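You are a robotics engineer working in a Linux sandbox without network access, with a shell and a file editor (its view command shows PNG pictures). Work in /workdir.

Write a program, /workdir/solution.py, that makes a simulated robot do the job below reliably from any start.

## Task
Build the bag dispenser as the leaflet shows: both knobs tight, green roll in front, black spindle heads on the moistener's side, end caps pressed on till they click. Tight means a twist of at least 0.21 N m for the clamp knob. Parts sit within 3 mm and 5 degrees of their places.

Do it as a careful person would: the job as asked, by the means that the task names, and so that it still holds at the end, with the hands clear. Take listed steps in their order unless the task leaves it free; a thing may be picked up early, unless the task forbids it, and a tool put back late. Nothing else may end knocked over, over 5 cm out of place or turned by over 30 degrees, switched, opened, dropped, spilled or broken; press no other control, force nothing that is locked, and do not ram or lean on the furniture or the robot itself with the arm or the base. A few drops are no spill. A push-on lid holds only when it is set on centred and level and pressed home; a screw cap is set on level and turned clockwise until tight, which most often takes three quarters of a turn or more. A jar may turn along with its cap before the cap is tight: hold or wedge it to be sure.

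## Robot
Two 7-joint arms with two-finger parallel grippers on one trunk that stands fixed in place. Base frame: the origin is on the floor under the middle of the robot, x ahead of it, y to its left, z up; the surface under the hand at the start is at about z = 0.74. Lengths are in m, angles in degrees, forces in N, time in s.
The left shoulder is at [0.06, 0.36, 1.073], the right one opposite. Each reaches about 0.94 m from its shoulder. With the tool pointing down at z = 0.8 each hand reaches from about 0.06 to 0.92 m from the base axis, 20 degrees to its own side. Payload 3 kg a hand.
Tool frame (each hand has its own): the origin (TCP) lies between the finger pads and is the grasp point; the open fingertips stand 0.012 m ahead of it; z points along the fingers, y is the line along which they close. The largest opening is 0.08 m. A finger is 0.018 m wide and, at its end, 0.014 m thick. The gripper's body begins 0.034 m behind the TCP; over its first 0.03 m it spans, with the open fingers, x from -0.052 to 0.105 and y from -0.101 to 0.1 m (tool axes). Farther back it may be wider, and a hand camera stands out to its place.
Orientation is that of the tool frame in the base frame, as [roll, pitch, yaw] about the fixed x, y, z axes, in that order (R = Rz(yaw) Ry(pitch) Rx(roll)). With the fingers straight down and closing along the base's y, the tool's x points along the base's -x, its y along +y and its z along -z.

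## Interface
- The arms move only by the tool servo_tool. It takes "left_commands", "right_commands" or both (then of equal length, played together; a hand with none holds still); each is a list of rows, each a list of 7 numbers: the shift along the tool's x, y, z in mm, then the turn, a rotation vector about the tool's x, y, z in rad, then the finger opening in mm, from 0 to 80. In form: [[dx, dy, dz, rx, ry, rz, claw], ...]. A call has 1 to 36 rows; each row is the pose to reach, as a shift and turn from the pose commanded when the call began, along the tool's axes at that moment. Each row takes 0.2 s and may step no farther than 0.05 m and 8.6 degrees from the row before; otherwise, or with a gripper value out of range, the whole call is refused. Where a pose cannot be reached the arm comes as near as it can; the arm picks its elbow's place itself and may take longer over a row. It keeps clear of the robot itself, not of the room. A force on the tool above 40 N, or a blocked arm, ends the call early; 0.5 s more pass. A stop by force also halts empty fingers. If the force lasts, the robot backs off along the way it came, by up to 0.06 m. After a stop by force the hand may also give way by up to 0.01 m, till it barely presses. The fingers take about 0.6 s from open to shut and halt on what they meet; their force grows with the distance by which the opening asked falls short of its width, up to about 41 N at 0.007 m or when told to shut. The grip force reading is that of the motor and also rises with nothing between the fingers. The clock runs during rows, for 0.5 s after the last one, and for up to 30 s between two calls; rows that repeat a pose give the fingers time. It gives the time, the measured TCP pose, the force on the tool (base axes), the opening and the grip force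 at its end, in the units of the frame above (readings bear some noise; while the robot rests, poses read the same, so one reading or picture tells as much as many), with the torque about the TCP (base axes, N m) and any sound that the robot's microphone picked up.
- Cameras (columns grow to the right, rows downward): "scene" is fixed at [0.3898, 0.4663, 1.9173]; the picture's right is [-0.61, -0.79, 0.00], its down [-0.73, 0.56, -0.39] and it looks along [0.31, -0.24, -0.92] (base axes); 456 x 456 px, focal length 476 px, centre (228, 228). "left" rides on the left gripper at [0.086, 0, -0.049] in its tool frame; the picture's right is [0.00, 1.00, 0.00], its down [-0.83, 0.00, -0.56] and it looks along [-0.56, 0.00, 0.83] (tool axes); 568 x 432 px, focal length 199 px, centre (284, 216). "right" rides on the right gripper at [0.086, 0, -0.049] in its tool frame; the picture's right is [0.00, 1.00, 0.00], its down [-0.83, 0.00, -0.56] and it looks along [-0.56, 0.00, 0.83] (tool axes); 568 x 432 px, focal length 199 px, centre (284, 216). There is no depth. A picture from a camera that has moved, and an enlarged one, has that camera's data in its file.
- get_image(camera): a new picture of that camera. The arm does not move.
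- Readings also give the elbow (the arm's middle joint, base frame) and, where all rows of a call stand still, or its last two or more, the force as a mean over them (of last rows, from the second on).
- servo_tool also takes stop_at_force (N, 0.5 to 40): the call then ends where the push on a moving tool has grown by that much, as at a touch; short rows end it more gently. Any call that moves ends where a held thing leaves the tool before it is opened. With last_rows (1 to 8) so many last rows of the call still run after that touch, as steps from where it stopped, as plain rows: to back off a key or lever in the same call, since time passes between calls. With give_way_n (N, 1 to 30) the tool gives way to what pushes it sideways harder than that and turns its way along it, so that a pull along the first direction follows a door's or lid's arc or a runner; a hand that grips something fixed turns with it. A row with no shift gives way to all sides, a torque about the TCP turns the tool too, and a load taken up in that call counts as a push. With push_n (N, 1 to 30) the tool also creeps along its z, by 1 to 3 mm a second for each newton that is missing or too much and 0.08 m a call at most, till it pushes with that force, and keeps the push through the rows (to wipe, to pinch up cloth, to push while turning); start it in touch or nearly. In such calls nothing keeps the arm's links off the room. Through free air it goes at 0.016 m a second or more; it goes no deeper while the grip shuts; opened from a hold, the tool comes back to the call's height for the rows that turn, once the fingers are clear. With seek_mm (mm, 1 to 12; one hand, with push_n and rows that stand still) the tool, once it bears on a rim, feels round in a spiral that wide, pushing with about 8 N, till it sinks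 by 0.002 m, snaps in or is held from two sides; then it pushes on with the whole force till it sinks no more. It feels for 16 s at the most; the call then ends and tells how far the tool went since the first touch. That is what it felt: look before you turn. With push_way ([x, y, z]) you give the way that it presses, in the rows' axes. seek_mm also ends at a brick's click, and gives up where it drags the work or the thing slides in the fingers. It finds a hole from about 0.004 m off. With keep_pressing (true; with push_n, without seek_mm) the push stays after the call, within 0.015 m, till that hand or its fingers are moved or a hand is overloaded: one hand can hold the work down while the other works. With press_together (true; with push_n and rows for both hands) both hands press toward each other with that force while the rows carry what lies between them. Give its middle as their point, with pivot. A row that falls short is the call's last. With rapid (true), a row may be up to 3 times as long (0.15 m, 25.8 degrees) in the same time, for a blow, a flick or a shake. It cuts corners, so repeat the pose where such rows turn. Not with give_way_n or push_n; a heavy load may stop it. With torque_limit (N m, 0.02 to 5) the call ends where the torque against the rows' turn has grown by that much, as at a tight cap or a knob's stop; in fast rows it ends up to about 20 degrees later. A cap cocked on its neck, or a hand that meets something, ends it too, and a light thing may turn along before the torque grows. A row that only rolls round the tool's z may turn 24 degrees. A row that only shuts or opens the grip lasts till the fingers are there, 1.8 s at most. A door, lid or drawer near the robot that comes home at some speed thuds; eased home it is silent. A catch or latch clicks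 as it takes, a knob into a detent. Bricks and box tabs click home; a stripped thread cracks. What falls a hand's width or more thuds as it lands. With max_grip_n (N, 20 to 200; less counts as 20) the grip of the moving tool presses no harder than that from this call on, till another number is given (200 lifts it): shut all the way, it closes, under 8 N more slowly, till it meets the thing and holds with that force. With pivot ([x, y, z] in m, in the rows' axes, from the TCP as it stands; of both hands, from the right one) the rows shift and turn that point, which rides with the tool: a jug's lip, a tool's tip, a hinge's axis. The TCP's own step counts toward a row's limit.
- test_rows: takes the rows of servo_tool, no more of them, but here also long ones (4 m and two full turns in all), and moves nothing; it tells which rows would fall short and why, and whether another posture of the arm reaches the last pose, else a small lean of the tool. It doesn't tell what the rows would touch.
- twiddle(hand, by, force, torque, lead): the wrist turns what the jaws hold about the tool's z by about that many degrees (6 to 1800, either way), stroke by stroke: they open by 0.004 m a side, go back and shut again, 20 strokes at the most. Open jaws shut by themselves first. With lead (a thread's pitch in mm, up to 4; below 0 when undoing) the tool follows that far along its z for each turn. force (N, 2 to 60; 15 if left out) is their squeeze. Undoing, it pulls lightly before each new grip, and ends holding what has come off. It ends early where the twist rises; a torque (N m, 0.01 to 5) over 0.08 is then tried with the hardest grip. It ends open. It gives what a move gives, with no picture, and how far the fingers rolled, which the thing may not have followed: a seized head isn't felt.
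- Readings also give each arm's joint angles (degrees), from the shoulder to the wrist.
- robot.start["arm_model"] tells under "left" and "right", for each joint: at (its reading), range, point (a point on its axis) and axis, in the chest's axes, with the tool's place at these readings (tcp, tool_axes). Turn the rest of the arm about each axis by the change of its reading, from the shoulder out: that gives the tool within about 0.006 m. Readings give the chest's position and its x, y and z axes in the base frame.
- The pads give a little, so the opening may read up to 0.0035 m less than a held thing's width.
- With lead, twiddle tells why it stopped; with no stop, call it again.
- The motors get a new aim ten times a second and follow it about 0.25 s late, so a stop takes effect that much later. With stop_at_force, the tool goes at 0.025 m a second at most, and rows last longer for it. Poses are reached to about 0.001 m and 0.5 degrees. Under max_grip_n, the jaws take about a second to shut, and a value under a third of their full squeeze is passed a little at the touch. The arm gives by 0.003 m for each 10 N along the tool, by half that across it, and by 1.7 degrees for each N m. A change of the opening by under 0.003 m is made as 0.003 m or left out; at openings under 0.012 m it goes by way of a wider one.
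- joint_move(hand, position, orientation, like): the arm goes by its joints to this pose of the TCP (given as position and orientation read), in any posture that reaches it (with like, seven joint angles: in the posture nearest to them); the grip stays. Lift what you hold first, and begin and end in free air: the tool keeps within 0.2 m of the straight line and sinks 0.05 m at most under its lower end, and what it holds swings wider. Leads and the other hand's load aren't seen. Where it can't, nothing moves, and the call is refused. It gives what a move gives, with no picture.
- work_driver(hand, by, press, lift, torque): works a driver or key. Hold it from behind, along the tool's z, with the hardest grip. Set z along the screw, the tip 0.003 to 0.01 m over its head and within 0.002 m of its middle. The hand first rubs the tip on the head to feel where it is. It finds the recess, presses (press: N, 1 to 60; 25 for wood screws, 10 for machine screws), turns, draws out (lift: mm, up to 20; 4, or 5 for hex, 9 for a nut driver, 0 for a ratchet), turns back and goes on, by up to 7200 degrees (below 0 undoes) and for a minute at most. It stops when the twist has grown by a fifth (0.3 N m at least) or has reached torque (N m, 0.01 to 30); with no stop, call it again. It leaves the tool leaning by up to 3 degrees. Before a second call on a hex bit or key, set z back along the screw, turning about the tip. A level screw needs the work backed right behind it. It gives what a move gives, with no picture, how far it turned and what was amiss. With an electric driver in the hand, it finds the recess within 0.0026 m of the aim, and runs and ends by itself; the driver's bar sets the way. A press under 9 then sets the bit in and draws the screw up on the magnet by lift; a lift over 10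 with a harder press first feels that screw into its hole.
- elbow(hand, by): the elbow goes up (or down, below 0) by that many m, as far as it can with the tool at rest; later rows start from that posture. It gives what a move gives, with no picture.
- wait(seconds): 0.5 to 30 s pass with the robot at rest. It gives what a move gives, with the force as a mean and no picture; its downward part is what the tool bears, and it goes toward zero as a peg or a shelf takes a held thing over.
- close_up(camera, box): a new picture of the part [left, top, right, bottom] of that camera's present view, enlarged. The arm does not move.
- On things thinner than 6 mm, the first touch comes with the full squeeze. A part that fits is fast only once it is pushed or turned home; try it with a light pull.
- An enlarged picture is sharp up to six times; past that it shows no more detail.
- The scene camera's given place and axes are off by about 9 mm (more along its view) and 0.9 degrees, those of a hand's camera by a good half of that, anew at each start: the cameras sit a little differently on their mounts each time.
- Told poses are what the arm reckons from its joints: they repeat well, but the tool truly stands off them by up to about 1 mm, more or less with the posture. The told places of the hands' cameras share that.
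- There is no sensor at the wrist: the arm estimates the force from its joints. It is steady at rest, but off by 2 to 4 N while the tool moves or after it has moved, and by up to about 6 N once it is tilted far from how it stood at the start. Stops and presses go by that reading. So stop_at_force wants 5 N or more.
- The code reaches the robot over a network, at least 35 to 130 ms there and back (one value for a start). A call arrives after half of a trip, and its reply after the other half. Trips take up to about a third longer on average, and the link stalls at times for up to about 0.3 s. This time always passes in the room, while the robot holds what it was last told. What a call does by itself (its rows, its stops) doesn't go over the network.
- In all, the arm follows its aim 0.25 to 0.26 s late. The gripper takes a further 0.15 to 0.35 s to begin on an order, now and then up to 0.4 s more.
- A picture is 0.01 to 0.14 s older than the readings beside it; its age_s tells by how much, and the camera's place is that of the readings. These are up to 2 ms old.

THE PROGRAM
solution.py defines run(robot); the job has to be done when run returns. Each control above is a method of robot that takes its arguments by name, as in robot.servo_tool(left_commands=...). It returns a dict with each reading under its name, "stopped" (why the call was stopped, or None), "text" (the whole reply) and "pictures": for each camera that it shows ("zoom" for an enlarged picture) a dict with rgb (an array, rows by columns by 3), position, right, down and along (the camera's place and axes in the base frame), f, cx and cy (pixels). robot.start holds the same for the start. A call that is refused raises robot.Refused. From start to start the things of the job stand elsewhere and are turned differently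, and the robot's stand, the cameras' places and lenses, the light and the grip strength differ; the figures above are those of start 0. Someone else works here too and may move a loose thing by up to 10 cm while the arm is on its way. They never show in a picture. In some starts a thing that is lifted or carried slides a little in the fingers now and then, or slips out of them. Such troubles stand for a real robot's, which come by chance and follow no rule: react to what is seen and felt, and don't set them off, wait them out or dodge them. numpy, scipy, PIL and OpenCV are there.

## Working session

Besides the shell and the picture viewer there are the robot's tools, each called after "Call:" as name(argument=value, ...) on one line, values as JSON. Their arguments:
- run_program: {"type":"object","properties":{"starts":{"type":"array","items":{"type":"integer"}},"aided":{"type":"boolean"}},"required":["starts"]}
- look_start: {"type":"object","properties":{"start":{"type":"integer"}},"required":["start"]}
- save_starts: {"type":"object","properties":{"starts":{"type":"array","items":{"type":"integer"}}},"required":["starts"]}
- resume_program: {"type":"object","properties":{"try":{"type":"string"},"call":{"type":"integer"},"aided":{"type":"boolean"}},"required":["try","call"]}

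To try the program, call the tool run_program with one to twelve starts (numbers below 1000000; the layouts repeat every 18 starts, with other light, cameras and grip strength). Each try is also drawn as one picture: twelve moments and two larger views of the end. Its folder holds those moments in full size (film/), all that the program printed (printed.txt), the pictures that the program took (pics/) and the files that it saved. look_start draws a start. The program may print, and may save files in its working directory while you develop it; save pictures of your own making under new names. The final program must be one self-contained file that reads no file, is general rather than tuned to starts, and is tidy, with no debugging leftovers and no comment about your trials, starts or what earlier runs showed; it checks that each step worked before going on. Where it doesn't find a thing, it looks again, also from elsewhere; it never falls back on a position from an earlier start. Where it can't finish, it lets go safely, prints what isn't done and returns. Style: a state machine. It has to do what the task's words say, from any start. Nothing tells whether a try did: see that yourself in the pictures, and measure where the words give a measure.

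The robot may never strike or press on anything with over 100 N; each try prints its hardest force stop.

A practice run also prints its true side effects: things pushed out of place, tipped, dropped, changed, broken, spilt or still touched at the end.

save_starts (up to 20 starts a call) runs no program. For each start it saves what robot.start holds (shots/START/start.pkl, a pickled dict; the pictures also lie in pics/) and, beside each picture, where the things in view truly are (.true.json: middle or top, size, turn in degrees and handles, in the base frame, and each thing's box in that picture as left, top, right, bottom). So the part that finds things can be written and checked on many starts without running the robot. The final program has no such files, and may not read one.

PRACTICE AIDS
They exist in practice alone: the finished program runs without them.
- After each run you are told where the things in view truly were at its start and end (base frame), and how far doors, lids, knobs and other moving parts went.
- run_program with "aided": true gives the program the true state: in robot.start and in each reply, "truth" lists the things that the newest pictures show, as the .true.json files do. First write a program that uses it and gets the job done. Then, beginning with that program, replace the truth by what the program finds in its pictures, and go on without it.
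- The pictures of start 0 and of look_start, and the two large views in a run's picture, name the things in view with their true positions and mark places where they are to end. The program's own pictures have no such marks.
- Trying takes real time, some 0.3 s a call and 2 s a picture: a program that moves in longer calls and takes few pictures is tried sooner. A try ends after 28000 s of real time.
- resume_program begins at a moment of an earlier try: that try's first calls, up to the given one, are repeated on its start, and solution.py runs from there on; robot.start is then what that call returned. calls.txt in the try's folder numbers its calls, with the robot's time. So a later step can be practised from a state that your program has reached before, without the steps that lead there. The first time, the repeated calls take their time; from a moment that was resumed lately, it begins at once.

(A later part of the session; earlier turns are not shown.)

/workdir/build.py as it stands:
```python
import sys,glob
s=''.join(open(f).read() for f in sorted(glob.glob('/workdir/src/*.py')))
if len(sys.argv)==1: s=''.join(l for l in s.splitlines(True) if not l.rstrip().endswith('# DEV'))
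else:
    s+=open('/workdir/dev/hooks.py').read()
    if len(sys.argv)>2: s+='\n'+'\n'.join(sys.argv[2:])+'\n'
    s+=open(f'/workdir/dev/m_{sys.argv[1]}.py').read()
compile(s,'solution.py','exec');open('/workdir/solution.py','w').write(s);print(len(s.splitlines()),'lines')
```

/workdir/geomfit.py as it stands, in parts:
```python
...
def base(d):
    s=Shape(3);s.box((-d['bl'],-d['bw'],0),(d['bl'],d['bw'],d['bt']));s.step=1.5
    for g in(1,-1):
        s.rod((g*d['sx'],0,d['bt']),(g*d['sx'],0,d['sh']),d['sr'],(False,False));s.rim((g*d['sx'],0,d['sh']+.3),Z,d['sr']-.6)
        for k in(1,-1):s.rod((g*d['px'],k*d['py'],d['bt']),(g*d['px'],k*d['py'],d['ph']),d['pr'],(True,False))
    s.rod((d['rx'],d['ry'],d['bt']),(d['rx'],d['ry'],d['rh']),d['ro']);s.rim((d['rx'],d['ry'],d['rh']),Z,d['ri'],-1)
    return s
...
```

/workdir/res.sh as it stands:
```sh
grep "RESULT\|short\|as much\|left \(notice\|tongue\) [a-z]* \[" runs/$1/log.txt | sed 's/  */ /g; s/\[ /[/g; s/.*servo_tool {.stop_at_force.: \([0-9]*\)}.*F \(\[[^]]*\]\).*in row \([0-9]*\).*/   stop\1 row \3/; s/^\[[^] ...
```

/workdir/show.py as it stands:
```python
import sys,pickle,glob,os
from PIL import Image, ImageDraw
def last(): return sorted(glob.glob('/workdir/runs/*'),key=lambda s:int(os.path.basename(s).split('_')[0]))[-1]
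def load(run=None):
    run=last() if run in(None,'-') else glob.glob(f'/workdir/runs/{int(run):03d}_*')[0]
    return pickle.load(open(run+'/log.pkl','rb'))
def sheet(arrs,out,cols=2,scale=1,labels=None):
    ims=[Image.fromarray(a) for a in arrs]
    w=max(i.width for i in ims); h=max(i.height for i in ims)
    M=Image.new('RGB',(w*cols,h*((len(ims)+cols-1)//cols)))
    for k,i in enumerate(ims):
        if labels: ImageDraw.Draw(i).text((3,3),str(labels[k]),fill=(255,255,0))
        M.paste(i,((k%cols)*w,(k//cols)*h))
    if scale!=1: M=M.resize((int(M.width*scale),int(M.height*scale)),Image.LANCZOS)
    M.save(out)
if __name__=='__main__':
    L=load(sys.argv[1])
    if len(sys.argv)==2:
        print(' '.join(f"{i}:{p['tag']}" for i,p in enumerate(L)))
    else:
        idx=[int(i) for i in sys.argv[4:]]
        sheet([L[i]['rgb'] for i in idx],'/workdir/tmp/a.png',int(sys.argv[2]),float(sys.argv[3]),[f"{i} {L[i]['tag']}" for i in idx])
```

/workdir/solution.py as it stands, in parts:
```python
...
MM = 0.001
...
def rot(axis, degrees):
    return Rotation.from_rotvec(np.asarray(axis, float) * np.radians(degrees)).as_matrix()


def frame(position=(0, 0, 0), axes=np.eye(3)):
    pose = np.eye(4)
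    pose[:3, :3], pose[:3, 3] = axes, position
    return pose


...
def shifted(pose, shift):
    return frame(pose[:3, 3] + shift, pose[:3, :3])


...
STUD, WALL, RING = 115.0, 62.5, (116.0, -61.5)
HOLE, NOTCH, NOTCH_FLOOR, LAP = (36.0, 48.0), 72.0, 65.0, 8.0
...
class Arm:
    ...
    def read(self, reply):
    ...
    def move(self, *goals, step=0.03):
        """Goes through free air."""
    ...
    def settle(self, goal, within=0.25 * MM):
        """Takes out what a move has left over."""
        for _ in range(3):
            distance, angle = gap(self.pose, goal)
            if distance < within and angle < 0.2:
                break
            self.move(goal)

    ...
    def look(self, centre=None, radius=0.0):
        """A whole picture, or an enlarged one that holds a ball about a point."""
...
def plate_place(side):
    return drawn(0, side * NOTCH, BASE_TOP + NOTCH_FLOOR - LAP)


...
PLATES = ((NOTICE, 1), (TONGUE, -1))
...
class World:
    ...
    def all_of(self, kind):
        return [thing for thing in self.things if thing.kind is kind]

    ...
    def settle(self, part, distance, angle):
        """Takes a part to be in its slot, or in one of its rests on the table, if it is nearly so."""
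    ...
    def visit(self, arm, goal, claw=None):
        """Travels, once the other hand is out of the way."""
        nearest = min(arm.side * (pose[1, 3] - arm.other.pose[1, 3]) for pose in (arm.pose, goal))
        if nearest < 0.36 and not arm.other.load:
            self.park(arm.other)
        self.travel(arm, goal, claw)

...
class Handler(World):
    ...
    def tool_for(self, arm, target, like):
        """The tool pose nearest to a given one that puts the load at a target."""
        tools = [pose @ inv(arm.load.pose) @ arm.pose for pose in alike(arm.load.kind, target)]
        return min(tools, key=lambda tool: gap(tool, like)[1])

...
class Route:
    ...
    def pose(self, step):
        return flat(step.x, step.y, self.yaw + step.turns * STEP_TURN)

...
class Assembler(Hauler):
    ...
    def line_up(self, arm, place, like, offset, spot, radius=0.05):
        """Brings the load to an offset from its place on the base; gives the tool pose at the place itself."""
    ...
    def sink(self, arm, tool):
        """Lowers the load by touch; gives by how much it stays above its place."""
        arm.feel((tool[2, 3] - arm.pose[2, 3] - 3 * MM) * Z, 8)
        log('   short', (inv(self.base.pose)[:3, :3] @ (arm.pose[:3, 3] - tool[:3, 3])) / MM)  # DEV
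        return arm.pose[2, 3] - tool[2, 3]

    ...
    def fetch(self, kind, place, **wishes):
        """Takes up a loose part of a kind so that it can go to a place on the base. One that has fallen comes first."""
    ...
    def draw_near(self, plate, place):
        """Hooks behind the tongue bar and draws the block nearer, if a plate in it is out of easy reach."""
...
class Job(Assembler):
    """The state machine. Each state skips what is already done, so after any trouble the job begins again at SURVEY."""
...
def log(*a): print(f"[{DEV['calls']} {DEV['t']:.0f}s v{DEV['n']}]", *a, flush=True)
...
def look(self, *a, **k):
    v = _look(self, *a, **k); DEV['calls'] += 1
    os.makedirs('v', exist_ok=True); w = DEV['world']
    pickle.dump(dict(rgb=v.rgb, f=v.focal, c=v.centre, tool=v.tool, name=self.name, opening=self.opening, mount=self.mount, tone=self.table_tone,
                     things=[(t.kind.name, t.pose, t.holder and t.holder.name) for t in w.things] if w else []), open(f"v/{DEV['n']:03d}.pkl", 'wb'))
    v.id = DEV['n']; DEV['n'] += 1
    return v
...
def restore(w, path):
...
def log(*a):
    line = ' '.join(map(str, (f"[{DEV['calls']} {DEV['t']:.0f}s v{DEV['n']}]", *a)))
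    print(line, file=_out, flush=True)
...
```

```bash
cd /workdir && ls runs/042_start50 runs/042_start57 | head -30; grep -n "tongue\|notice" runs/042_start5*/log.txt | head -30
```

```text
runs/042_start50:
calls.txt
film
film.png
log.txt
pics
printed.txt
s
solution.py
v

runs/042_start57:
calls.txt
film
film.png
log.txt
pics
printed.txt
s
solution.py
v
runs/042_start50/log.txt:16:[18 39s v8]     stock notice plate [846.8 486.6 785.5] [846.8 486.6 748. ] [  0.    0.  -90.7] 0.0
runs/042_start50/log.txt:17:[18 39s v8]     stock tongue bar [790.8 487.3 771. ] [790.8 487.3 748. ] [  0.    0.  -90.7] 0.0
runs/042_start50/log.txt:21:[18 39s v8] noplan tongue bar
runs/042_start50/log.txt:22:[18 39s v8] take notice plate left [846.8 486.6 813. ] [180.    0.   89.3] [802.8 370.7 913. ] [180.    0.   89.3]
runs/042_start50/log.txt:24:[20 65s v9]    measure left notice plate  0.96 [ 1.28 -0.05  0.  ] [0.   0.   0.05]
runs/042_start50/log.txt:25:[27 73s v10]    measure left notice plate held 0.94 [-0.51 -0.02  0.43] [-0.45 -0.14  0.34]
runs/042_start50/log.txt:26:[28 76s v10] dropped notice plate 0 [845.9 486.2 783.2] [ -0.5  -0.1 -90.3]
runs/042_start51/log.txt:16:[18 39s v8]     stock notice plate [862.4 376.1 785.5] [862.4 376.1 748. ] [   0.     0.  -102.3] 0.0
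runs/042_start51/log.txt:17:[18 39s v8]     stock tongue bar [807.7 388.1 771. ] [807.7 388.1 748. ] [   0.     0.  -102.3] 0.0
runs/042_start51/log.txt:21:[18 39s v8] noplan tongue bar
runs/042_start51/log.txt:22:[18 39s v8] take notice plate left [862.4 376.1 813. ] [180.  -12.   77.7] [813.7 293.3 913. ] [180.  -12.   77.7]
runs/042_start51/log.txt:24:[20 63s v9]    measure left notice plate  0.94 [-0.63  0.06  0.  ] [ 0.    0.   -0.15]
runs/042_start51/log.txt:25:[27 72s v10]    measure left notice plate held 0.67 [ 2.61 -0.5   0.28] [-0.36 -1.56  0.26]
runs/042_start51/log.txt:26:[28 74s v10] dropped notice plate 0 [862.  374.5 783.8] [  -0.3   -1.6 -102.2]
runs/042_start57/log.txt:16:[18 41s v8]     stock notice plate [862.  438.4 785.5] [862.  438.4 748. ] [  0.    0.  -89.9] 0.0
runs/042_start57/log.txt:17:[18 41s v8]     stock tongue bar [806.  438.3 771. ] [806.  438.3 748. ] [  0.    0.  -89.9] 0.0
runs/042_start57/log.txt:21:[18 41s v8] noplan tongue bar
runs/042_start57/log.txt:22:[18 41s v8] noplan notice plate
```

```bash
cd /workdir && cat src/f_handling.py
```

```text
# ---------------------------------------------------------------- picking and placing

Grip = collections.namedtuple("Grip", "pose width spare cost")
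Plan = collections.namedtuple("Plan", "arm grip pick place")
HOVER = 0.065


def grips(points, closing, width, spare, tilts=(0, 12, -12, 25, -25, 40, -40), way=-Z, back=0.0):
    """Grips on points of a drawing, the first point being the best, with the camera on either side."""
    found = []
    for (rank, point), sign, tilt in itertools.product(enumerate(points), (1, -1), tilts):
        fingers = rot(closing, tilt) @ way
        axes = np.column_stack([np.cross(sign * closing, fingers), sign * closing, fingers])
        found.append(Grip(frame((point - back * fingers) * MM, axes), width * MM, spare * MM, 0.4 * rank))
    return found


def edge_grips(height):
    """Grips across a plate that lies flat, near one end and with the camera beyond that end."""
    return [grip for way, x in itertools.product((Y, -Y), (52, -52))
            for grip in grips([(x, 0, height / 2)], Z, height, min(12, 80 - height), (0, 15, -15), way, 9.8) if grip.pose[0, 0] * x > 0]


ANY_TILT = range(-180, 180, 15)
ROLL_GRIPS = [grip._replace(spare=spare * MM, cost=grip.cost + cost) for spare, cost in ((14, 0), (6, 0.2))
              for grip in grips([(0, 0, 5), (-20, 0, 5), (20, 0, 5)], Y, 51.6, 0, (0, 12, -12))]
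GRIPS = {
    CHEEK: grips([(0, y, 75) for y in (0, 20, -20, 40, -40, 55, -55)], X, 5, 28),
    KNOB: grips([(0, 0, 30)], Y, 29.5, 16),
    SPINDLE: grips([(-13, 0, 6)], Y, 23.5, 14),
    RED_ROLL: ROLL_GRIPS,
    GREEN_ROLL: ROLL_GRIPS,
    CAP: grips([(-2, 0, 5)], Y, 22.4, 16) + [grip._replace(cost=1) for grip in grips([(0, 0, 5)], X, 20, 14)],
    NOTICE: grips([(0, 0, 65), (30, 0, 65), (-30, 0, 65)], Y, 5, 20),
    TONGUE: grips([(0, 0, 27.5), (30, 0, 30), (-30, 0, 30)], Y, 4.6, 22),
    MOISTENER: grips([(0, 0, 23)], Y, 40, 14),
}
RESCUE_GRIPS = {
    CHEEK: grips([(60, y, 2.5) for y in (0, 22, -22)], Z, 5, 22, way=-X) + grips([(-8, y, 2.5) for y in (0, 22, -22)], Z, 5, 16, way=X, back=7),
    KNOB: grips([(0, 0, 24)], Y, 29.5, 14, ANY_TILT, back=6) + grips([(0, 0, 5)], Y, 17.8, 18, (120, 135, 150, -120, -135, -150), back=6),
    SPINDLE: grips([(-11, 0, 0)], Y, 23.5, 14, ANY_TILT, back=6) + grips([(x, 0, 0) for x in (25, 45, 65)], Y, 12, 14, back=7),
    RED_ROLL: grips([(35, 0, 0)], Y, 51.6, 14, ANY_TILT, back=5) + grips([(-35, 0, 0)], Y, 51.6, 14, ANY_TILT, back=5),
    CAP: grips([(3, 0, 0)], Y, 22.4, 14, ANY_TILT, back=7) + grips([(-3, 0, 0)], Y, 22.4, 14, ANY_TILT, back=7),
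    NOTICE: edge_grips(75),
    TONGUE: edge_grips(32),
    MOISTENER: grips([(0, 0, 16)], Y, 40, 14, ANY_TILT, back=6),
}
RESCUE_GRIPS[GREEN_ROLL] = RESCUE_GRIPS[RED_ROLL]
ROUND_ABOUT = {KNOB: Z, MOISTENER: Z, SPINDLE: X, CAP: X, RED_ROLL: X, GREEN_ROLL: X}
REVERSIBLE = (RED_ROLL, GREEN_ROLL, TONGUE)
THIN = 0.006


def alike(kind, pose):
    """The poses in which a part looks and works the same."""
    axis, turns = ROUND_ABOUT.get(kind), [np.eye(3)]
    if axis is not None:
        across = np.cross(pose[2, :3], axis)
        level = np.degrees(np.arctan2(np.cross(Y, across) @ axis, across[1])) if np.linalg.norm(across) > 0.3 else 0.0
        turns = [rot(axis, level + angle) for angle in range(0, 360, 15)]
    if kind in REVERSIBLE:
        turns += [turn @ rot(Z, 180) for turn in turns]
    return [pose @ frame(axes=turn) for turn in turns]


def upright(part):
    return max(pose[2, 2] for pose in alike(part.kind, part.pose)) > 0.9


def anyhow(tool):
    return True


class Handler(World):
    """Takes parts up, carries them and puts them down."""

    def ranked(self, arm, tools, extras=itertools.repeat(0.0)):
        """The tool poses that are in reach, cheapest first."""
        found = []
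        for tool, extra in zip(tools, extras):
            if tool[2, 2] < -0.48:
                strain = arm.strain(tool)
                if strain < 1:
                    found.append((extra + np.linalg.norm(lean_of(tool)) / 35 + strain + abs(arm.turn_of(tool) - arm.middle_turn(tool)) / 500, tool))
        return sorted(found, key=lambda option: option[0])

    def first_clear(self, arm, options, opening, skip=(), least=1.5 * MM):
        """The cheapest option that the hand can come down to."""
        best = np.inf, None
        for cost, tool in options:
            if cost >= best[0]:
                break
            room = min(self.room(arm, tool @ drawn(0, 0, -back), opening, skip) for back in (0, 15, 35))
            cost += 60 * max(0.0, 0.005 - room)
            if room > least and cost < best[0] and arm.strain(tool @ drawn(0, 0, -HOVER / MM)) < 1:
                best = cost, tool
        return best

    def picks(self, arm, part, grip):
        """The tool poses for a grip. A thin wall that stands free swings into fingers that come at it aslant."""
        tools = [pose @ grip.pose for pose in alike(part.kind, part.pose)]
        swings = (0, 10, -10, 20, -20, 30, -30, 38, -38) if grip.width < THIN and part not in self.block.riders else (0,)
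        swung = [frame(tool[:3, 3], rot(unit(np.cross(tool[:3, 1], Z)), swing) @ tool[:3, :3]) if swing else tool
                 for tool in tools for swing in swings]
        return self.ranked(arm, swung, itertools.cycle(np.abs(swings) / 40))

    def yielding(self, part):
        """A roll next to a roll makes way for a finger that comes down between them."""
        rolls = self.loose(RED_ROLL) + self.loose(GREEN_ROLL)
        return [roll for roll in rolls if roll is not part] if part in rolls else []

    def choose(self, part, target, arms=None, options=None, needs=anyhow):
        """The best hand and grip with which a part can be taken from where it is and put at a target.

        A grip that has been tried again and again since the last part went on is given up for another.
        """
        drafts = []
        for arm, grip in itertools.product(arms or self.arms, options or GRIPS[part.kind]):
            picks = self.picks(arm, part, grip)
            places = picks and self.ranked(arm, filter(needs, [pose @ grip.pose for pose in alike(part.kind, target)]))
            if places:
                cost = grip.cost + 0.5 * max(0, self.tried[arm, id(grip)] - 1)
                drafts.append((cost + picks[0][0] + places[0][0], cost, arm, grip, picks, places))
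        best, yielding = (np.inf, None), self.yielding(part)
        for bound, own_cost, arm, grip, picks, places in sorted(drafts, key=lambda draft: draft[0]):
            if bound < best[0]:
                cost_there, place = self.first_clear(arm, places, grip.width + 0.004, [part], 0.5 * MM)
                if cost_there == np.inf:
                    continue
                cost_here, pick = self.first_clear(arm, picks, grip.width + grip.spare)
                if pick is None and yielding and grip.spare < 0.01:
                    picks = [(cost + 2, tool) for cost, tool in picks if self.room(arm, tool, 0.0, [part]) > 2 * MM]
                    cost_here, pick = self.first_clear(arm, picks, grip.width + grip.spare, yielding)
                if own_cost + cost_here + cost_there < best[0]:
                    best = own_cost + cost_here + cost_there, Plan(arm, grip, pick, place)
        return best[1]

    def take(self, part, planner):
        """Takes up a part as a planner wants it, after a last look from above; gives the plan, if there is one."""
        for _ in range(3):
            plan, before = planner(), part.pose
            if not plan:
                return None
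            log('take', part.kind.name, plan.arm.name, P(plan.pick), P(plan.place))  # DEV
            self.visit(plan.arm, plan.pick @ drawn(0, 0, -HOVER / MM), (plan.grip.width + plan.grip.spare) / MM)
            if not self.measure(plan.arm, part):
                break
            distance, angle = gap(before, part.pose)
            if distance < 0.008 and angle < 10:
                self.tried[plan.arm, id(plan.grip)] += 1
                self.grasp(part, plan.arm, plan.grip, part.pose @ inv(before) @ plan.pick)
                held_at = apply(inv(part.pose), plan.arm.pose[:3, 3])
                sunk = max(0.0, TABLE - apply(part.pose, part.shape.cloud)[:, 2].min())
                plan.arm.move(shifted(plan.arm.pose, (0.035 + sunk) * Z), step=0.01)
                self.check_load(plan.arm, ROUGH[1:] + FINE[2:])
                plan.arm.true_up(0.6 * apply(inv(plan.arm.pose) @ part.pose, held_at)[1] * (part.support > 0.4))
                return plan
        raise Lost(part)

    def grasp(self, part, arm, grip, tool):
        arm.move(tool @ drawn(0, 0, -35), tool, step=0.015)
        arm.settle(tool, 0.6 * MM)
        arm.set_claw(0)
        if not -0.005 < arm.opening - grip.width < 0.003:
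            raise Lost(part)
        for carrier in self.things:
            carrier.riders = [rider for rider in carrier.riders if rider is not part]
        if part.holder:
            part.holder.let_go()
        arm.load, part.holder, arm.width = part, arm, arm.opening
        part.fast = False
        if grip.width < THIN:
            part.pose = arm.pose @ inv(grip.pose)

    def check_load(self, arm, spreads=ROUGH[3:] + FINE[2:]):
        """Measures how a part sits in the fingers."""
        if not self.measure(arm, arm.load, spreads):
            raise Lost(arm.load)

    def release(self, arm, spare=0.005):
        """Opens a little and draws the hand back."""
        arm.set_claw((arm.opening + 2 * MM + spare) / MM)
        arm.let_go()
        arm.move(arm.pose @ drawn(0, 0, -HOVER / MM), step=0.015)

    def tool_for(self, arm, target, like):
        """The tool pose nearest to a given one that puts the load at a target."""
        tools = [pose @ inv(arm.load.pose) @ arm.pose for pose in alike(arm.load.kind, target)]
        return min(tools, key=lambda tool: gap(tool, like)[1])

    def free_spots(self, part, pose, keep_off=()):
        """Places on the table for a part, nearest first, away from all else and from the base's way."""
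        here = pose[:2, 3]
        places = [np.array([x, y]) for x in np.arange(self.top.front + 0.05, 0.9, 0.025) for y in np.arange(-0.4, 0.56, 0.025)]
        for place in sorted(places, key=lambda place: np.linalg.norm(place - here)):
            spot = shifted(pose, np.r_[place - here, 0])
            if (apply(spot, part.shape.cloud)[:, 0].min() > self.top.front + 0.025 and self.distance(part.shape, spot, [part]) >= FAR
                    and all(clearance(part.shape, spot, *taken) >= FAR for taken in keep_off)):
                yield spot

    def put_down(self, arm, spot, like, clear=0.005):
        """Sets the load down; from a height of clear on, it goes by touch."""
        part = arm.load
        self.visit(arm, shifted(self.tool_for(arm, spot, like), (clear + 0.02) * Z))
        self.measure(arm, part)
        above = shifted(self.tool_for(arm, spot, like), clear * Z)
        arm.move(above, step=0.01)
        arm.settle(above)
        arm.feel(-(clear + 1 * MM) * Z, 7)
        self.release(arm, 0.012)
        part.pose = spot
        self.settle(part, 0.02, 30)
        return self.measure(arm, part) or self.measure(arm, part, WIDE)

    def unload(self, arm):
        """Empties a hand: a plate goes back into its slot if it can, anything else onto a free spot of the table."""
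        part = arm.load
        poses = sorted((part.lying(rest) for rest, _ in part.kind.rests[:1] + part.kind.falls[:2]), key=lambda pose: gap(pose, part.pose)[1])
        poses.append(shifted(part.pose, (TABLE - apply(part.pose, part.shape.cloud)[:, 2].min()) * Z))
        slots = [self.block.pose @ SLOTS[part.kind]] if part.kind in SLOTS else []
        for spot in itertools.chain(slots, *(self.free_spots(part, pose) for pose in poses)):
            tools = self.ranked(arm, [pose @ inv(part.pose) @ arm.pose for pose in alike(part.kind, spot)])
            _, tool = self.first_clear(arm, tools, arm.opening + 0.014, [part])
            if tool is not None:
                self.put_down(arm, spot, tool, 0.005 if spot[2, 3] < TABLE + 0.004 or not slots else 0.015)
                return
        raise Trouble(f"there is no place to put the {part.kind.name} down")

    def shift_to(self, part, spots):
        """Carries a part to the first of some spots that a hand can bring it to."""
        options = GRIPS[part.kind] if upright(part) else []
        if not self.lifts(part, options):
            options = options + [plan.grip for plan in self.rescues(part)]
        for spot in spots if options else ():
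            plan = self.take(part, lambda: self.choose(part, spot, options=options))
            if plan:
                if not self.put_down(plan.arm, spot, plan.place):
                    raise Lost(part)
                return
        raise Trouble(f"there is no place to which a hand can bring the {part.kind.name}")

    def spots_for(self, part, poses, planner):
        """Free spots, near some poses, from which a planner would know how to go on with a part."""
        spots = itertools.chain(*zip(*(itertools.islice(self.free_spots(part, pose), 0, 240, 3 + len(poses)) for pose in poses)))
        for spot in spots:
            lies, part.pose = part.pose, spot
            plan, part.pose = planner(), lies
            if plan:
                yield spot

    def relay(self, part, target, planner):
        """Puts a part down where a planner can go on with it, for a target that is out of the first hand's reach."""
        poses = [flat(*place[:2], heading(target[:3, 0])) @ part.kind.rests[0][0] for place in (target[:3, 3], (target[:3, 3] + part.middle) / 2)]
        self.shift_to(part, self.spots_for(part, poses, planner))

    def stand_up(self, part, target):
        """Turns a fallen round part the right way up. One that is upside down or hemmed in is first laid elsewhere.

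        A cap that stands on end is let go a little aslant, since no hand can lean far enough to lay it flat.
        """
        def righted():
            usual = flat(*part.middle[:2], heading(target[:3, 0])) @ part.kind.rests[0][0]
            return [usual @ frame(2.5 * MM * Z, rot(Y, tilt)) for tilt in (20, -20)] if part.kind is CAP else [usual]

        def planner():
            return any(self.choose(part, pose, options=RESCUE_GRIPS[part.kind]) for pose in righted())

        near = itertools.islice(self.spots_for(part, righted(), lambda: True), 20)
        laid = [part.lying(rest, turn) for rest, turns in part.kind.falls[:2] for turn in turns[::2]]
        self.shift_to(part, itertools.chain(near, self.spots_for(part, laid, planner)))

    def set_aside(self, part, keep_off):
        self.shift_to(part, itertools.islice(self.free_spots(part, part.pose, keep_off), 0, 40, 2))

    def rescues(self, part):
        return self.lifts(part, RESCUE_GRIPS[part.kind])

    def lifts(self, part, options):
        """The ways in which a part can be lifted at all with some grips, the best first."""
        found = []
        for arm, grip in itertools.product(self.arms, options):
            cost, pick = self.first_clear(arm, self.picks(arm, part, grip), grip.width + grip.spare)
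            if pick is not None:
                found.append((grip.cost + cost, Plan(arm, grip, pick, pick)))
        return [plan for _, plan in sorted(found, key=lambda option: option[0])]

    def meeting(self, giver, change, opening):
        """A pose for a laden hand at which the other, offset from it by a change, can take over; each leans to its own side."""
        down, across = unit(Z + change[:3, 2]), unit(Z - change[:3, 2])
        axes = np.column_stack([-Z, -giver.side * Y, -giver.side * X]) @ np.array([down, across, np.cross(down, across)])
        for height, y, x in itertools.product((0.11, 0.17, 0.24), (-0.15, 0.2, 0.03), (0.68, 0.6)):
            mine = frame((x, y, TABLE + height) - axes @ change[:3, 3] / 2, axes)
            if (len(self.ranked(giver, [mine, mine @ drawn(0, 0, -65)]) + self.ranked(giver.other, [mine @ change, mine @ change @ drawn(0, 0, -130)])) == 4
                    and min(self.room_laden(giver, mine), self.room(giver.other, mine @ change, opening, [giver.load])) > 0.015):
                return mine
        return None

    def pass_on(self, giver, target):
        """Passes the load in mid-air to the other hand, in a grip in which it can go to a target; gives the plan."""
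        taker, part, options = giver.other, giver.load, []
        for grip in GRIPS[part.kind]:
            places = self.ranked(taker, [pose @ grip.pose for pose in alike(part.kind, target)])
            cost, place = self.first_clear(taker, places, grip.width + 0.004, [part], 0.5 * MM)
            options += [(grip.cost + cost, grip, inv(giver.pose) @ part.pose @ drawn(0, 0, 0, turn) @ grip.pose, place)
                        for turn in ((0, 180) if part.kind in SLOTS else (0,))]
        for cost, grip, change, place in sorted(options, key=lambda option: option[0]):
            opening = grip.width + grip.spare
            if cost == np.inf or any(clearance(giver.hand(), np.eye(4), taker.hand(opening), change @ drawn(0, 0, -back)) < FAR for back in (0, 30)):
                continue
            mine = self.meeting(giver, change, opening)
            if mine is not None:
                log('pass', part.kind.name, giver.name, P(mine), P(mine @ change))  # DEV
                on_part = inv(part.pose) @ giver.pose @ change
                self.park(taker)
                self.travel(giver, mine)
                self.check_load(giver)
                self.travel(taker, part.pose @ on_part @ drawn(0, 0, -130), opening / MM)
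                self.grasp(part, taker, grip, part.pose @ on_part)
                self.release(giver, 0.01)
                self.park(giver)
                self.check_load(taker, ROUGH[1:] + FINE[2:])
                return Plan(taker, grip, None, place)
        raise Trouble(f"the {part.kind.name} cannot be passed from hand to hand")

    def drag_clear(self, part):
        """Presses shut fingers on a fallen plate that cannot be gripped, and draws it to where it can be."""
        flat_down = min((part.lying(frame(2.5 * MM * Z, rot(X, angle))) for angle in (90, -90)), key=lambda pose: gap(pose, part.pose)[1])
        for spot in self.spots_for(part, [flat_down], lambda: self.rescues(part)):
            way = (apply(spot, part.shape.middle) - part.middle) * (1, 1, 0)
            for arm in sorted(self.arms, key=lambda arm: np.linalg.norm(part.middle - arm.shoulder)):
                tools = [posture(part.middle + 0.024 * Z, turn, lean * np.cross(unit((part.middle - arm.shoulder) * (1, 1, 0)), Z))
                         for turn, lean in itertools.product(CLOCK, (0, 15, 30))]
                tools = [tool for tool in tools if all(self.room(arm, shifted(tool, k * way / 3), 0.0, [part]) > 0.012 for k in (1, 2, 3))]
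                _, tool = self.first_clear(arm, self.ranked(arm, tools), 0.0, [part], 0.012)
                if tool is not None and arm.strain(shifted(tool, way)) < 1:
                    log('drag', part.kind.name, P(tool), way)  # DEV
                    self.visit(arm, shifted(tool, 0.03 * Z), 0)
                    arm.feel(-0.045 * Z, 7)
                    arm.play(arm.between(arm.pose, shifted(arm.pose, way), 0.005), push_n=9, push_way=(-arm.pose[2, :3]).tolist())
                    arm.move(shifted(arm.pose, 0.05 * Z), step=0.01)
                    part.pose = spot
                    if not self.measure(arm, part, WIDE):
                        raise Lost(part)
                    return
        raise Trouble(f"the {part.kind.name} lies where no hand can get it")

    def bring(self, part, target, planner):
        """Works a part that no hand can take straight to a target nearer to it; gives a plan once it is in the right hand."""
        if upright(part):
            return self.relay(part, target, planner)
        if part.kind in ROUND_ABOUT:
            return self.stand_up(part, target)
        plan = self.take(part, lambda: next(iter(self.rescues(part)), None))
        return self.pass_on(plan.arm, target) if plan else self.drag_clear(part)
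```

```bash
cd /workdir && sed -n 549,655p runs/048_start100/log.txt | cut -c1-170 | grep -v "servo_tool\|stock" | head -70
```

```text
[1053 2211s v292] DROP tongue bar [624.3 165.8 850.4] [ -0.1   0.1 -88.9]
[1053 2211s v292]    SLIP tongue bar  0.0 [624.3 165.8 850.4] [ -0.1   0.1 -88.9]
[1053 2211s v292] TROUBLE PLATES the tongue bar has slipped in the fingers
[1053 2211s v292] SNAP RECOVER
[1053 2211s v292] STATE RECOVER
[1056 2220s v292] SNAP SURVEY
[1056 2220s v292] STATE SURVEY
[1073 2255s v300]    trials base [0.86 0.29]
[1073 2255s v300]    trials plate block [0.75 0.75]
[1079 2281s v303]    trials tongue bar [0.72 0.73 0.47 0.21]
[1079 2281s v303]    examine tongue bar 0.73 [663.8 240.2 749.2] [ 0.   7.2 92.5]
[1079 2281s v303]     mount left [1.26 1.67 4.77] [-0.02 -0.58  0.35]
[1079 2281s v303]     mount right [ 0.15  2.74 -2.63] [-0.14 -0.24  0.08]
[1079 2281s v303] SNAP BASE
[1079 2281s v303] STATE BASE
[1079 2281s v303] SNAP CHEEKS
[1079 2281s v303] STATE CHEEKS
[1079 2281s v303] SNAP KNOBS
[1079 2281s v303] STATE KNOBS
[1079 2281s v303] SNAP ROLLS
[1079 2281s v303] STATE ROLLS
[1079 2281s v303] SNAP CAPS
[1079 2281s v303] STATE CAPS
[1079 2281s v303] SNAP PLATES
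[1079 2281s v303] STATE PLATES
[1079 2281s v303] take tongue bar left [663.7 243.7 776.5] [-180.     7.2   92.5] [579.5  77.2 832.3] [-180.     0.    92.1]
[1081 2288s v304]    measure left tongue bar  0.54 [-0.76 -0.   -0.1 ] [ 0.01 -0.   -0.09]
[1088 2297s v305]    measure left tongue bar held 0.8 [ 0.36 -0.17  0.02] [-0.1  -0.45  0.25]
[1091 2300s v307]    sight base 0.53 [-0.04  0.01 -0.11] [0.03 0.   0.12] tongue bar 0.87 [ 0.01  0.08 -0.28] [-0.01  0.08 -0.11]
[1097 2306s v309]    sight base 0.59 [ 0.23 -0.42 -0.19] [-0.01 -0.03 -0.18] tongue bar 0.73 [-0.03 -0.06 -0.14] [ 0.1  -0.09  0.05]
[1102 2314s v309]    short [ 0.5  -0.66 18.38]
[1104 2324s v309]    short [ 0.5  -0.66  0.18]
[1108 2328s v311]    sight base 0.55 [-0.06  0.24 -0.37] [-0.13 -0.05  0.15] tongue bar 0.70 [ 0.34  0.05 -0.02] [-0.01 -0.   -0.06]
[1108 2328s v311]    left tongue bar [ 0.24 -0.33 -0.  ]
[1110 2334s v312]    measure left plate block  0.85 [ 0.12  0.56 -0.  ] [ 0.    0.   -0.09]
[1110 2334s v312] slide 38.855162945349846 14 [736.7 456.2 759. ] [180.   14.  179.5]
[1112 2338s v312]    missed [21.83  0.34 -5.75] [-0.19 -0.2   0.05] stopped in row 5 (left hand): the force on the tool passed its limit at 40 N (the readings are from af
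[1112 2338s v312] TROUBLE PLATES the left hand did not get there: stopped in row 5 (left hand): the force on the tool passed its limit at 40 N (the readings are from afte
[1112 2338s v312] SNAP RECOVER
[1112 2338s v312] STATE RECOVER
[1115 2344s v312] SNAP SURVEY
[1115 2344s v312] STATE SURVEY
[1132 2379s v320]    trials base [0.89 0.3 ]
[1132 2379s v320]    trials plate block [0.41 0.78]
[1132 2379s v320]     mount left [1.16 1.67 4.77] [-0.02 -0.56  0.35]
[1132 2379s v320]     mount right [ 0.15  2.74 -2.63] [-0.14 -0.24  0.08]
[1132 2379s v320] SNAP BASE
[1132 2379s v320] STATE BASE
[1132 2379s v320] SNAP CHEEKS
[1132 2379s v320] STATE CHEEKS
[1132 2379s v320] SNAP KNOBS
[1132 2379s v320] STATE KNOBS
[1132 2379s v320] SNAP ROLLS
[1132 2379s v320] STATE ROLLS
[1132 2379s v320] SNAP CAPS
[1132 2379s v320] STATE CAPS
[1132 2379s v320] SNAP PLATES
[1132 2379s v320] STATE PLATES
[1134 2392s v321]    measure left plate block  0.85 [-0.07  0.04  0.  ] [ 0.   0.  -0.1]
[1134 2392s v321] slide 28.51583640643784 14 [746.5 456.6 759. ] [180.   14.  179.4]
[1138 2399s v322]    measure left plate block  0.87 [-0.18 -1.85 -0.  ] [ 0.    0.   -0.15]
[1138 2399s v322] SNAP MOISTENER
[1138 2399s v322] STATE MOISTENER
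[1138 2399s v322] take moistener right [ 816.4 -350.   763. ] [ 180.    12.  -136.1] [594.4 -38.4 770.9] [ 179.9   11.9 -117.9]
[1140 2405s v323]    measure right moistener  0.6 [-0.04 -0.73  0.  ] [ 0.  0. -0.]
[1147 2414s v324]    measure right moistener held 0.54 [ 2.23  2.19 -1.23] [ 0.82 -0.95 -0.  ]
[1149 2417s v324] DROP moistener [ 690.  -168.9  773. ] [ 0.2 -0.5  9.3]
[1149 2417s v324]    SLIP moistener  0.0 [ 690.  -168.9  773. ] [ 0.2 -0.5  9.4]
[1149 2417s v324] TROUBLE MOISTENER the moistener has slipped in the fingers
[1149 2417s v324] SNAP RECOVER
```

```bash
cd /workdir && python3 off.py 48.100 2 1.4 raw 300 302 322 323 && ls start0/pics
```

```text
000_left.json
000_left.png
000_right.json
000_right.png
000_scene.json
000_scene.png
```

View /workdir/tmp/a.png

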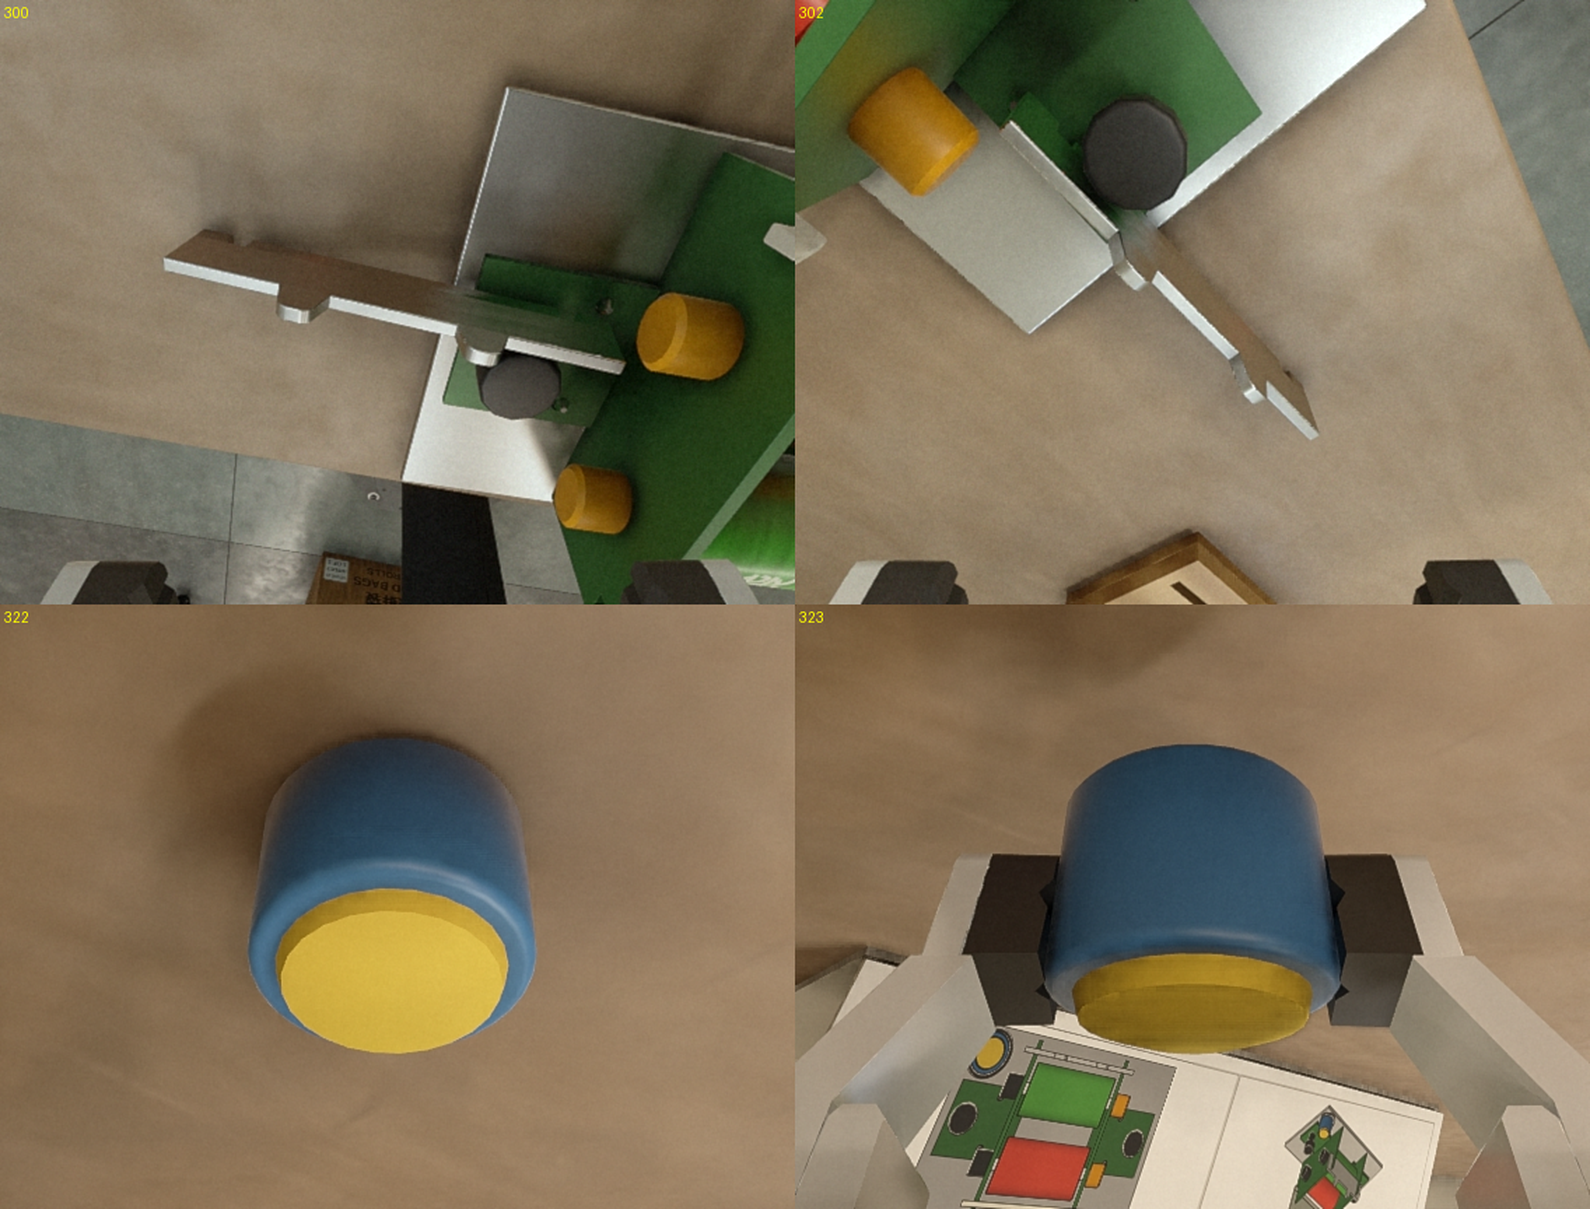

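```bash
cd /workdir && cat > dev/m_x.py <<'EOF'
def run(robot):
    w = Job(robot); restore(w, '/workdir/runs/048_start100/s/923.pkl')
    for a in w.arms: a.read(robot.start)
    for kind, side in PLATES[:1]:
        place = plate_place(side)
        w.draw_near(w.all_of(kind)[0], place)
        _, plan = w.fetch(kind, place); arm = plan.arm
        spot = math.copysign(WALL, plan.place[:3, 0] @ w.base.pose[:3, 0]), side * NOTCH, 90
        w.visit(arm, shifted(w.tool_for(arm, w.base.pose @ place, plan.place), 0.046 * Z))
        tool0 = w.line_up(arm, place, plan.place, 0.031 * Z, spot)
        for bias in ((0, -4, 0), (1.5, -4, 0), (2.5, -4, 0), (4, -4, 0), (7, -4, 0), (-1.5, -4, 0), (-2.5, -4, 0), (-4, -4, 0), (4, 0, 0), (0, -2.5, 0), (0, -1.8, 0), (0, -1.2, 0), (0, 1.2, 0), (0, 1.8, 0), (0, 2.5, 0)):
            tool = frame(tool0[:3, 3] + w.base.pose[:3, :3] @ (bias[0], bias[1], 0) * MM, rot(Z, bias[2]) @ tool0[:3, :3])
            arm.move(shifted(tool, 0.032 * Z), step=.008); arm.settle(shifted(tool, 0.032 * Z))
            w.sink(arm, tool); log('RESULT', kind.name, bias, arm.force, arm.torque)
            arm.move(shifted(arm.pose, 0.005 * Z), shifted(arm.pose, (tool[2, 3] + 0.033 - arm.pose[2, 3]) * Z), step=0.005)
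        w.line_up(arm, place, plan.place, 0.031 * Z, spot)
        w.right.look(arm.load.middle, 0.09)
EOF
python3 build.py x && python3 -c "import ast;ast.parse(open('solution.py').read())"
```

```text
2432 lines
```

Call:
resume_program(try="048_start100", call=923)

```text
start 100: the program ran to its end; ended at 2166 s after 129 calls; force stops 0; side effects: disp notice is still touched; picture: runs/051_start100/film.png
truly, at the start (base frame, m): dispenser base middle [0.799, 0.043, 0.754], turned -17.0 degrees; dispenser cheek middle [0.894, -0.164, 0.782], turned -85.0 degrees; dispenser cheek middle [0.975, 0.287, 0.782], turned 2.0 degrees; green produce roll middle [0.646, 0.321, 0.765], turned -171.0 degrees; roll spindle middle [0.621, -0.359, 0.766], turned -156.0 degrees; red produce roll middle [0.725, 0.28, 0.765], turned -176.0 degrees; roll spindle middle [0.677, -0.338, 0.766], turned -156.0 degrees; tongue bar middle [0.81, 0.456, 0.771], turned -90.0 degrees; notice plate middle [0.866, 0.456, 0.785], turned -90.0 degrees; finger moistener middle [0.817, -0.351, 0.756], turned 139.0 degrees; clamp knob middle [0.643, -0.154, 0.755], turned -120.0 degrees; clamp knob middle [0.718, -0.153, 0.755], turned -79.0 degrees; end cap middle [0.629, 0.435, 0.751], turned -146.0 degrees; end cap middle [0.736, 0.476, 0.751], turned 143.0 degrees; spindle rest middle [0.644, -0.337, 0.754], turned -69.0 degrees; plate block middle [0.838, 0.456, 0.75], turned -90.0 degrees
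truly, at the end (base frame, m): dispenser base middle [0.652, 0.079, 0.754], turned -88.0 degrees; dispenser cheek middle [0.655, -0.011, 0.79], turned -88.0 degrees; dispenser cheek middle [0.648, 0.171, 0.79], turned 92.0 degrees; green produce roll middle [0.615, 0.079, 0.792], turned -178.0 degrees; roll spindle middle [0.616, 0.076, 0.795], turned -177.0 degrees; red produce roll middle [0.688, 0.079, 0.792], turned -178.0 degrees; tongue bar middle [0.774, 0.457, 0.771], turned -91.0 degrees; notice plate middle [0.724, 0.083, 0.872], turned -88.0 degrees; finger moistener middle [0.817, -0.351, 0.756], turned 139.0 degrees; clamp knob middle [0.647, 0.194, 0.768], turned 8.0 degrees; end cap middle [0.685, 0.157, 0.795], turned 2.0 degrees; end cap middle [0.612, 0.155, 0.795], turned -178.0 degrees; bread bag roll middle [0.674, -0.687, 0.762], turned 0.0 degrees; spindle rest middle [0.644, -0.337, 0.754], turned -69.0 degrees; snack bag roll middle [0.674, -0.762, 0.762], turned 0.0 degrees; freezer sticker box middle [0.809, -0.683, 0.77], turned -87.0 degrees
```

```bash
cd /workdir && bash res.sh 051_start100; ls runs/051_start100/v
```

```text
 [0.55 -0.31 21.32] RESULT notice plate (0, -4, 0) [0.3 -1.3 -0.9] [-0.04 -0.03 0.05]
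 [-0.45 -0.33 21.12] RESULT notice plate (1.5, -4, 0) [0.5 -0.6 -0.2] [-0.11 -0.02 -0.09]
 [-0.74 -0.25 21.52] RESULT notice plate (2.5, -4, 0) [1.2 2.8 -0.1] [-0.08 -0.02 0. ]
 [0.48 0.13 29.22] RESULT notice plate (4, -4, 0) [0.9 0.3 0.4] [-0.16 0.02 -0.08]
 [0.59 0.42 29.12] RESULT notice plate (7, -4, 0) [0. -0.3 -0.2] [-0.21 -0.1 -0.08]
 [0.97 0.33 21.32] RESULT notice plate (-1.5, -4, 0) [0.7 -3.1 0.4] [-0.13 0.14 -0.06]
 [0.2 0.88 29.12] RESULT notice plate (-2.5, -4, 0) [1.3 -0.2 0. ] [-0.08 0.06 0.05]
 [0.27 0.03 29.32] RESULT notice plate (-4, -4, 0) [1.4 -0.8 0. ] [-0.01 -0.02 -0.04]
 [0.31 0.19 8.93] RESULT notice plate (4, 0, 0) [1.1 -1. 0.3] [-0.03 0.06 -0.01]
 [0.04 0.61 21.22] RESULT notice plate (0, -2.5, 0) [1.1 -0.4 -0.1] [-0.04 -0.05 -0.04]
 [-0.35 0.23 21.23] RESULT notice plate (0, -1.8, 0) [1.4 -0.1 0.6] [-0.16 0.13 -0.07]
 [-0.31 0.83 21.13] RESULT notice plate (0, -1.2, 0) [0.7 -0.5 -0.8] [-0.1 -0.07 -0.07]
 [0.07 0.41 21.13] RESULT notice plate (0, 1.2, 0) [0.7 -1. 0.1] [0.11 -0.02 -0.03]
 [0.9 0.69 20.93] RESULT notice plate (0, 1.8, 0) [0.1 -1.2 0.4] [-0.07 -0.08 -0.04]
 [0.11 0.41 21.04] RESULT notice plate (0, 2.5, 0) [0.8 -0.4 0. ] [-0.09 -0.11 0.03]
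 
000.pkl
001.pkl
002.pkl
003.pkl
004.pkl
005.pkl
006.pkl
007.pkl
008.pkl
009.pkl
010.pkl
011.pkl
012.pkl
```

```bash
cd /workdir && for d in runs/04[1-8]_*; do awk '/STATE PLATES/{p=1} /STATE MOISTENER/{p=0} p&&/take |short|left (notice|tongue) [a-z]* \[/' $d/log.txt 2>/dev/null | sed 's/^\[[^]]*\]//; s/take \([a-z]*\) [a-z]* \([a-z]*\).*/@\1-\2/; s/left \([a-z]*\) [a-z]* .*/OK/; s/short//; s/  */ /g' | tr '\n' ' ' | sed "s|^|$(basename $d) |"; echo; done | grep "@" | cut -c1-330
```

```text
041_start47  @notice-left  @notice-left  @notice-left  @notice-left  @notice-left  @notice-left 
041_start48  @notice-left  [-0.64 -0.87 19.18]  [ 0.36 -0.77 -0.22]  OK  @tongue-left  [ 0.11 -0.26 15.74]  [ 0.31 -0.46 -0.56]  OK 
041_start49  @notice-left  [ 0.31 0.11 19.88]  [-0.99 -0.99 -0.32]  OK  @tongue-left  [ 0.23 -0.69 0.43]  OK 
045_start90  @notice-left 
045_start91  @notice-left  [-0.26 -0.55 1.68]  OK  @tongue-left  [-0.34 -0.29 20.61]  [ 1.26 -0.49 0.21]  OK 
045_start92  @notice-left  [ 0.69 0.14 21.91]  [-2.71 -8.86 6.01]  [ 0.45 -0.83 22.56]  [-0.05 -0.03 21.66]  [ 0.69 -0.05 22.67]  [-0.21 0.45 21.77]  @notice-left  [ 0.94 -0.18 21.7 ]  [-1.36 -8.88 5.8 ]  [-0.16 -0.17 22.56]  [-2.16 -8.57 6.46]  [ 1.16 -0.68 22.66]  [-1.04 -8.68 6.76]  @notice-left  [ 0.13 0.14 22.07]  [-1.37 -8
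048_start100  @notice-left  [ 0.57 -0.71 1.14]  OK  @tongue-left  [-0.21 0.17 16.27]  [-0.11 0.07 14.87]  [ 0.98 0.41 16.39]  [ 0.48 -0.09 8.89]  [0.86 0.08 8.86]  [ 0.76 -0.12 8.66]  @tongue-left  @tongue-left  [ 0.5 -0.66 18.38]  [ 0.5 -0.66 0.18]  OK 
```

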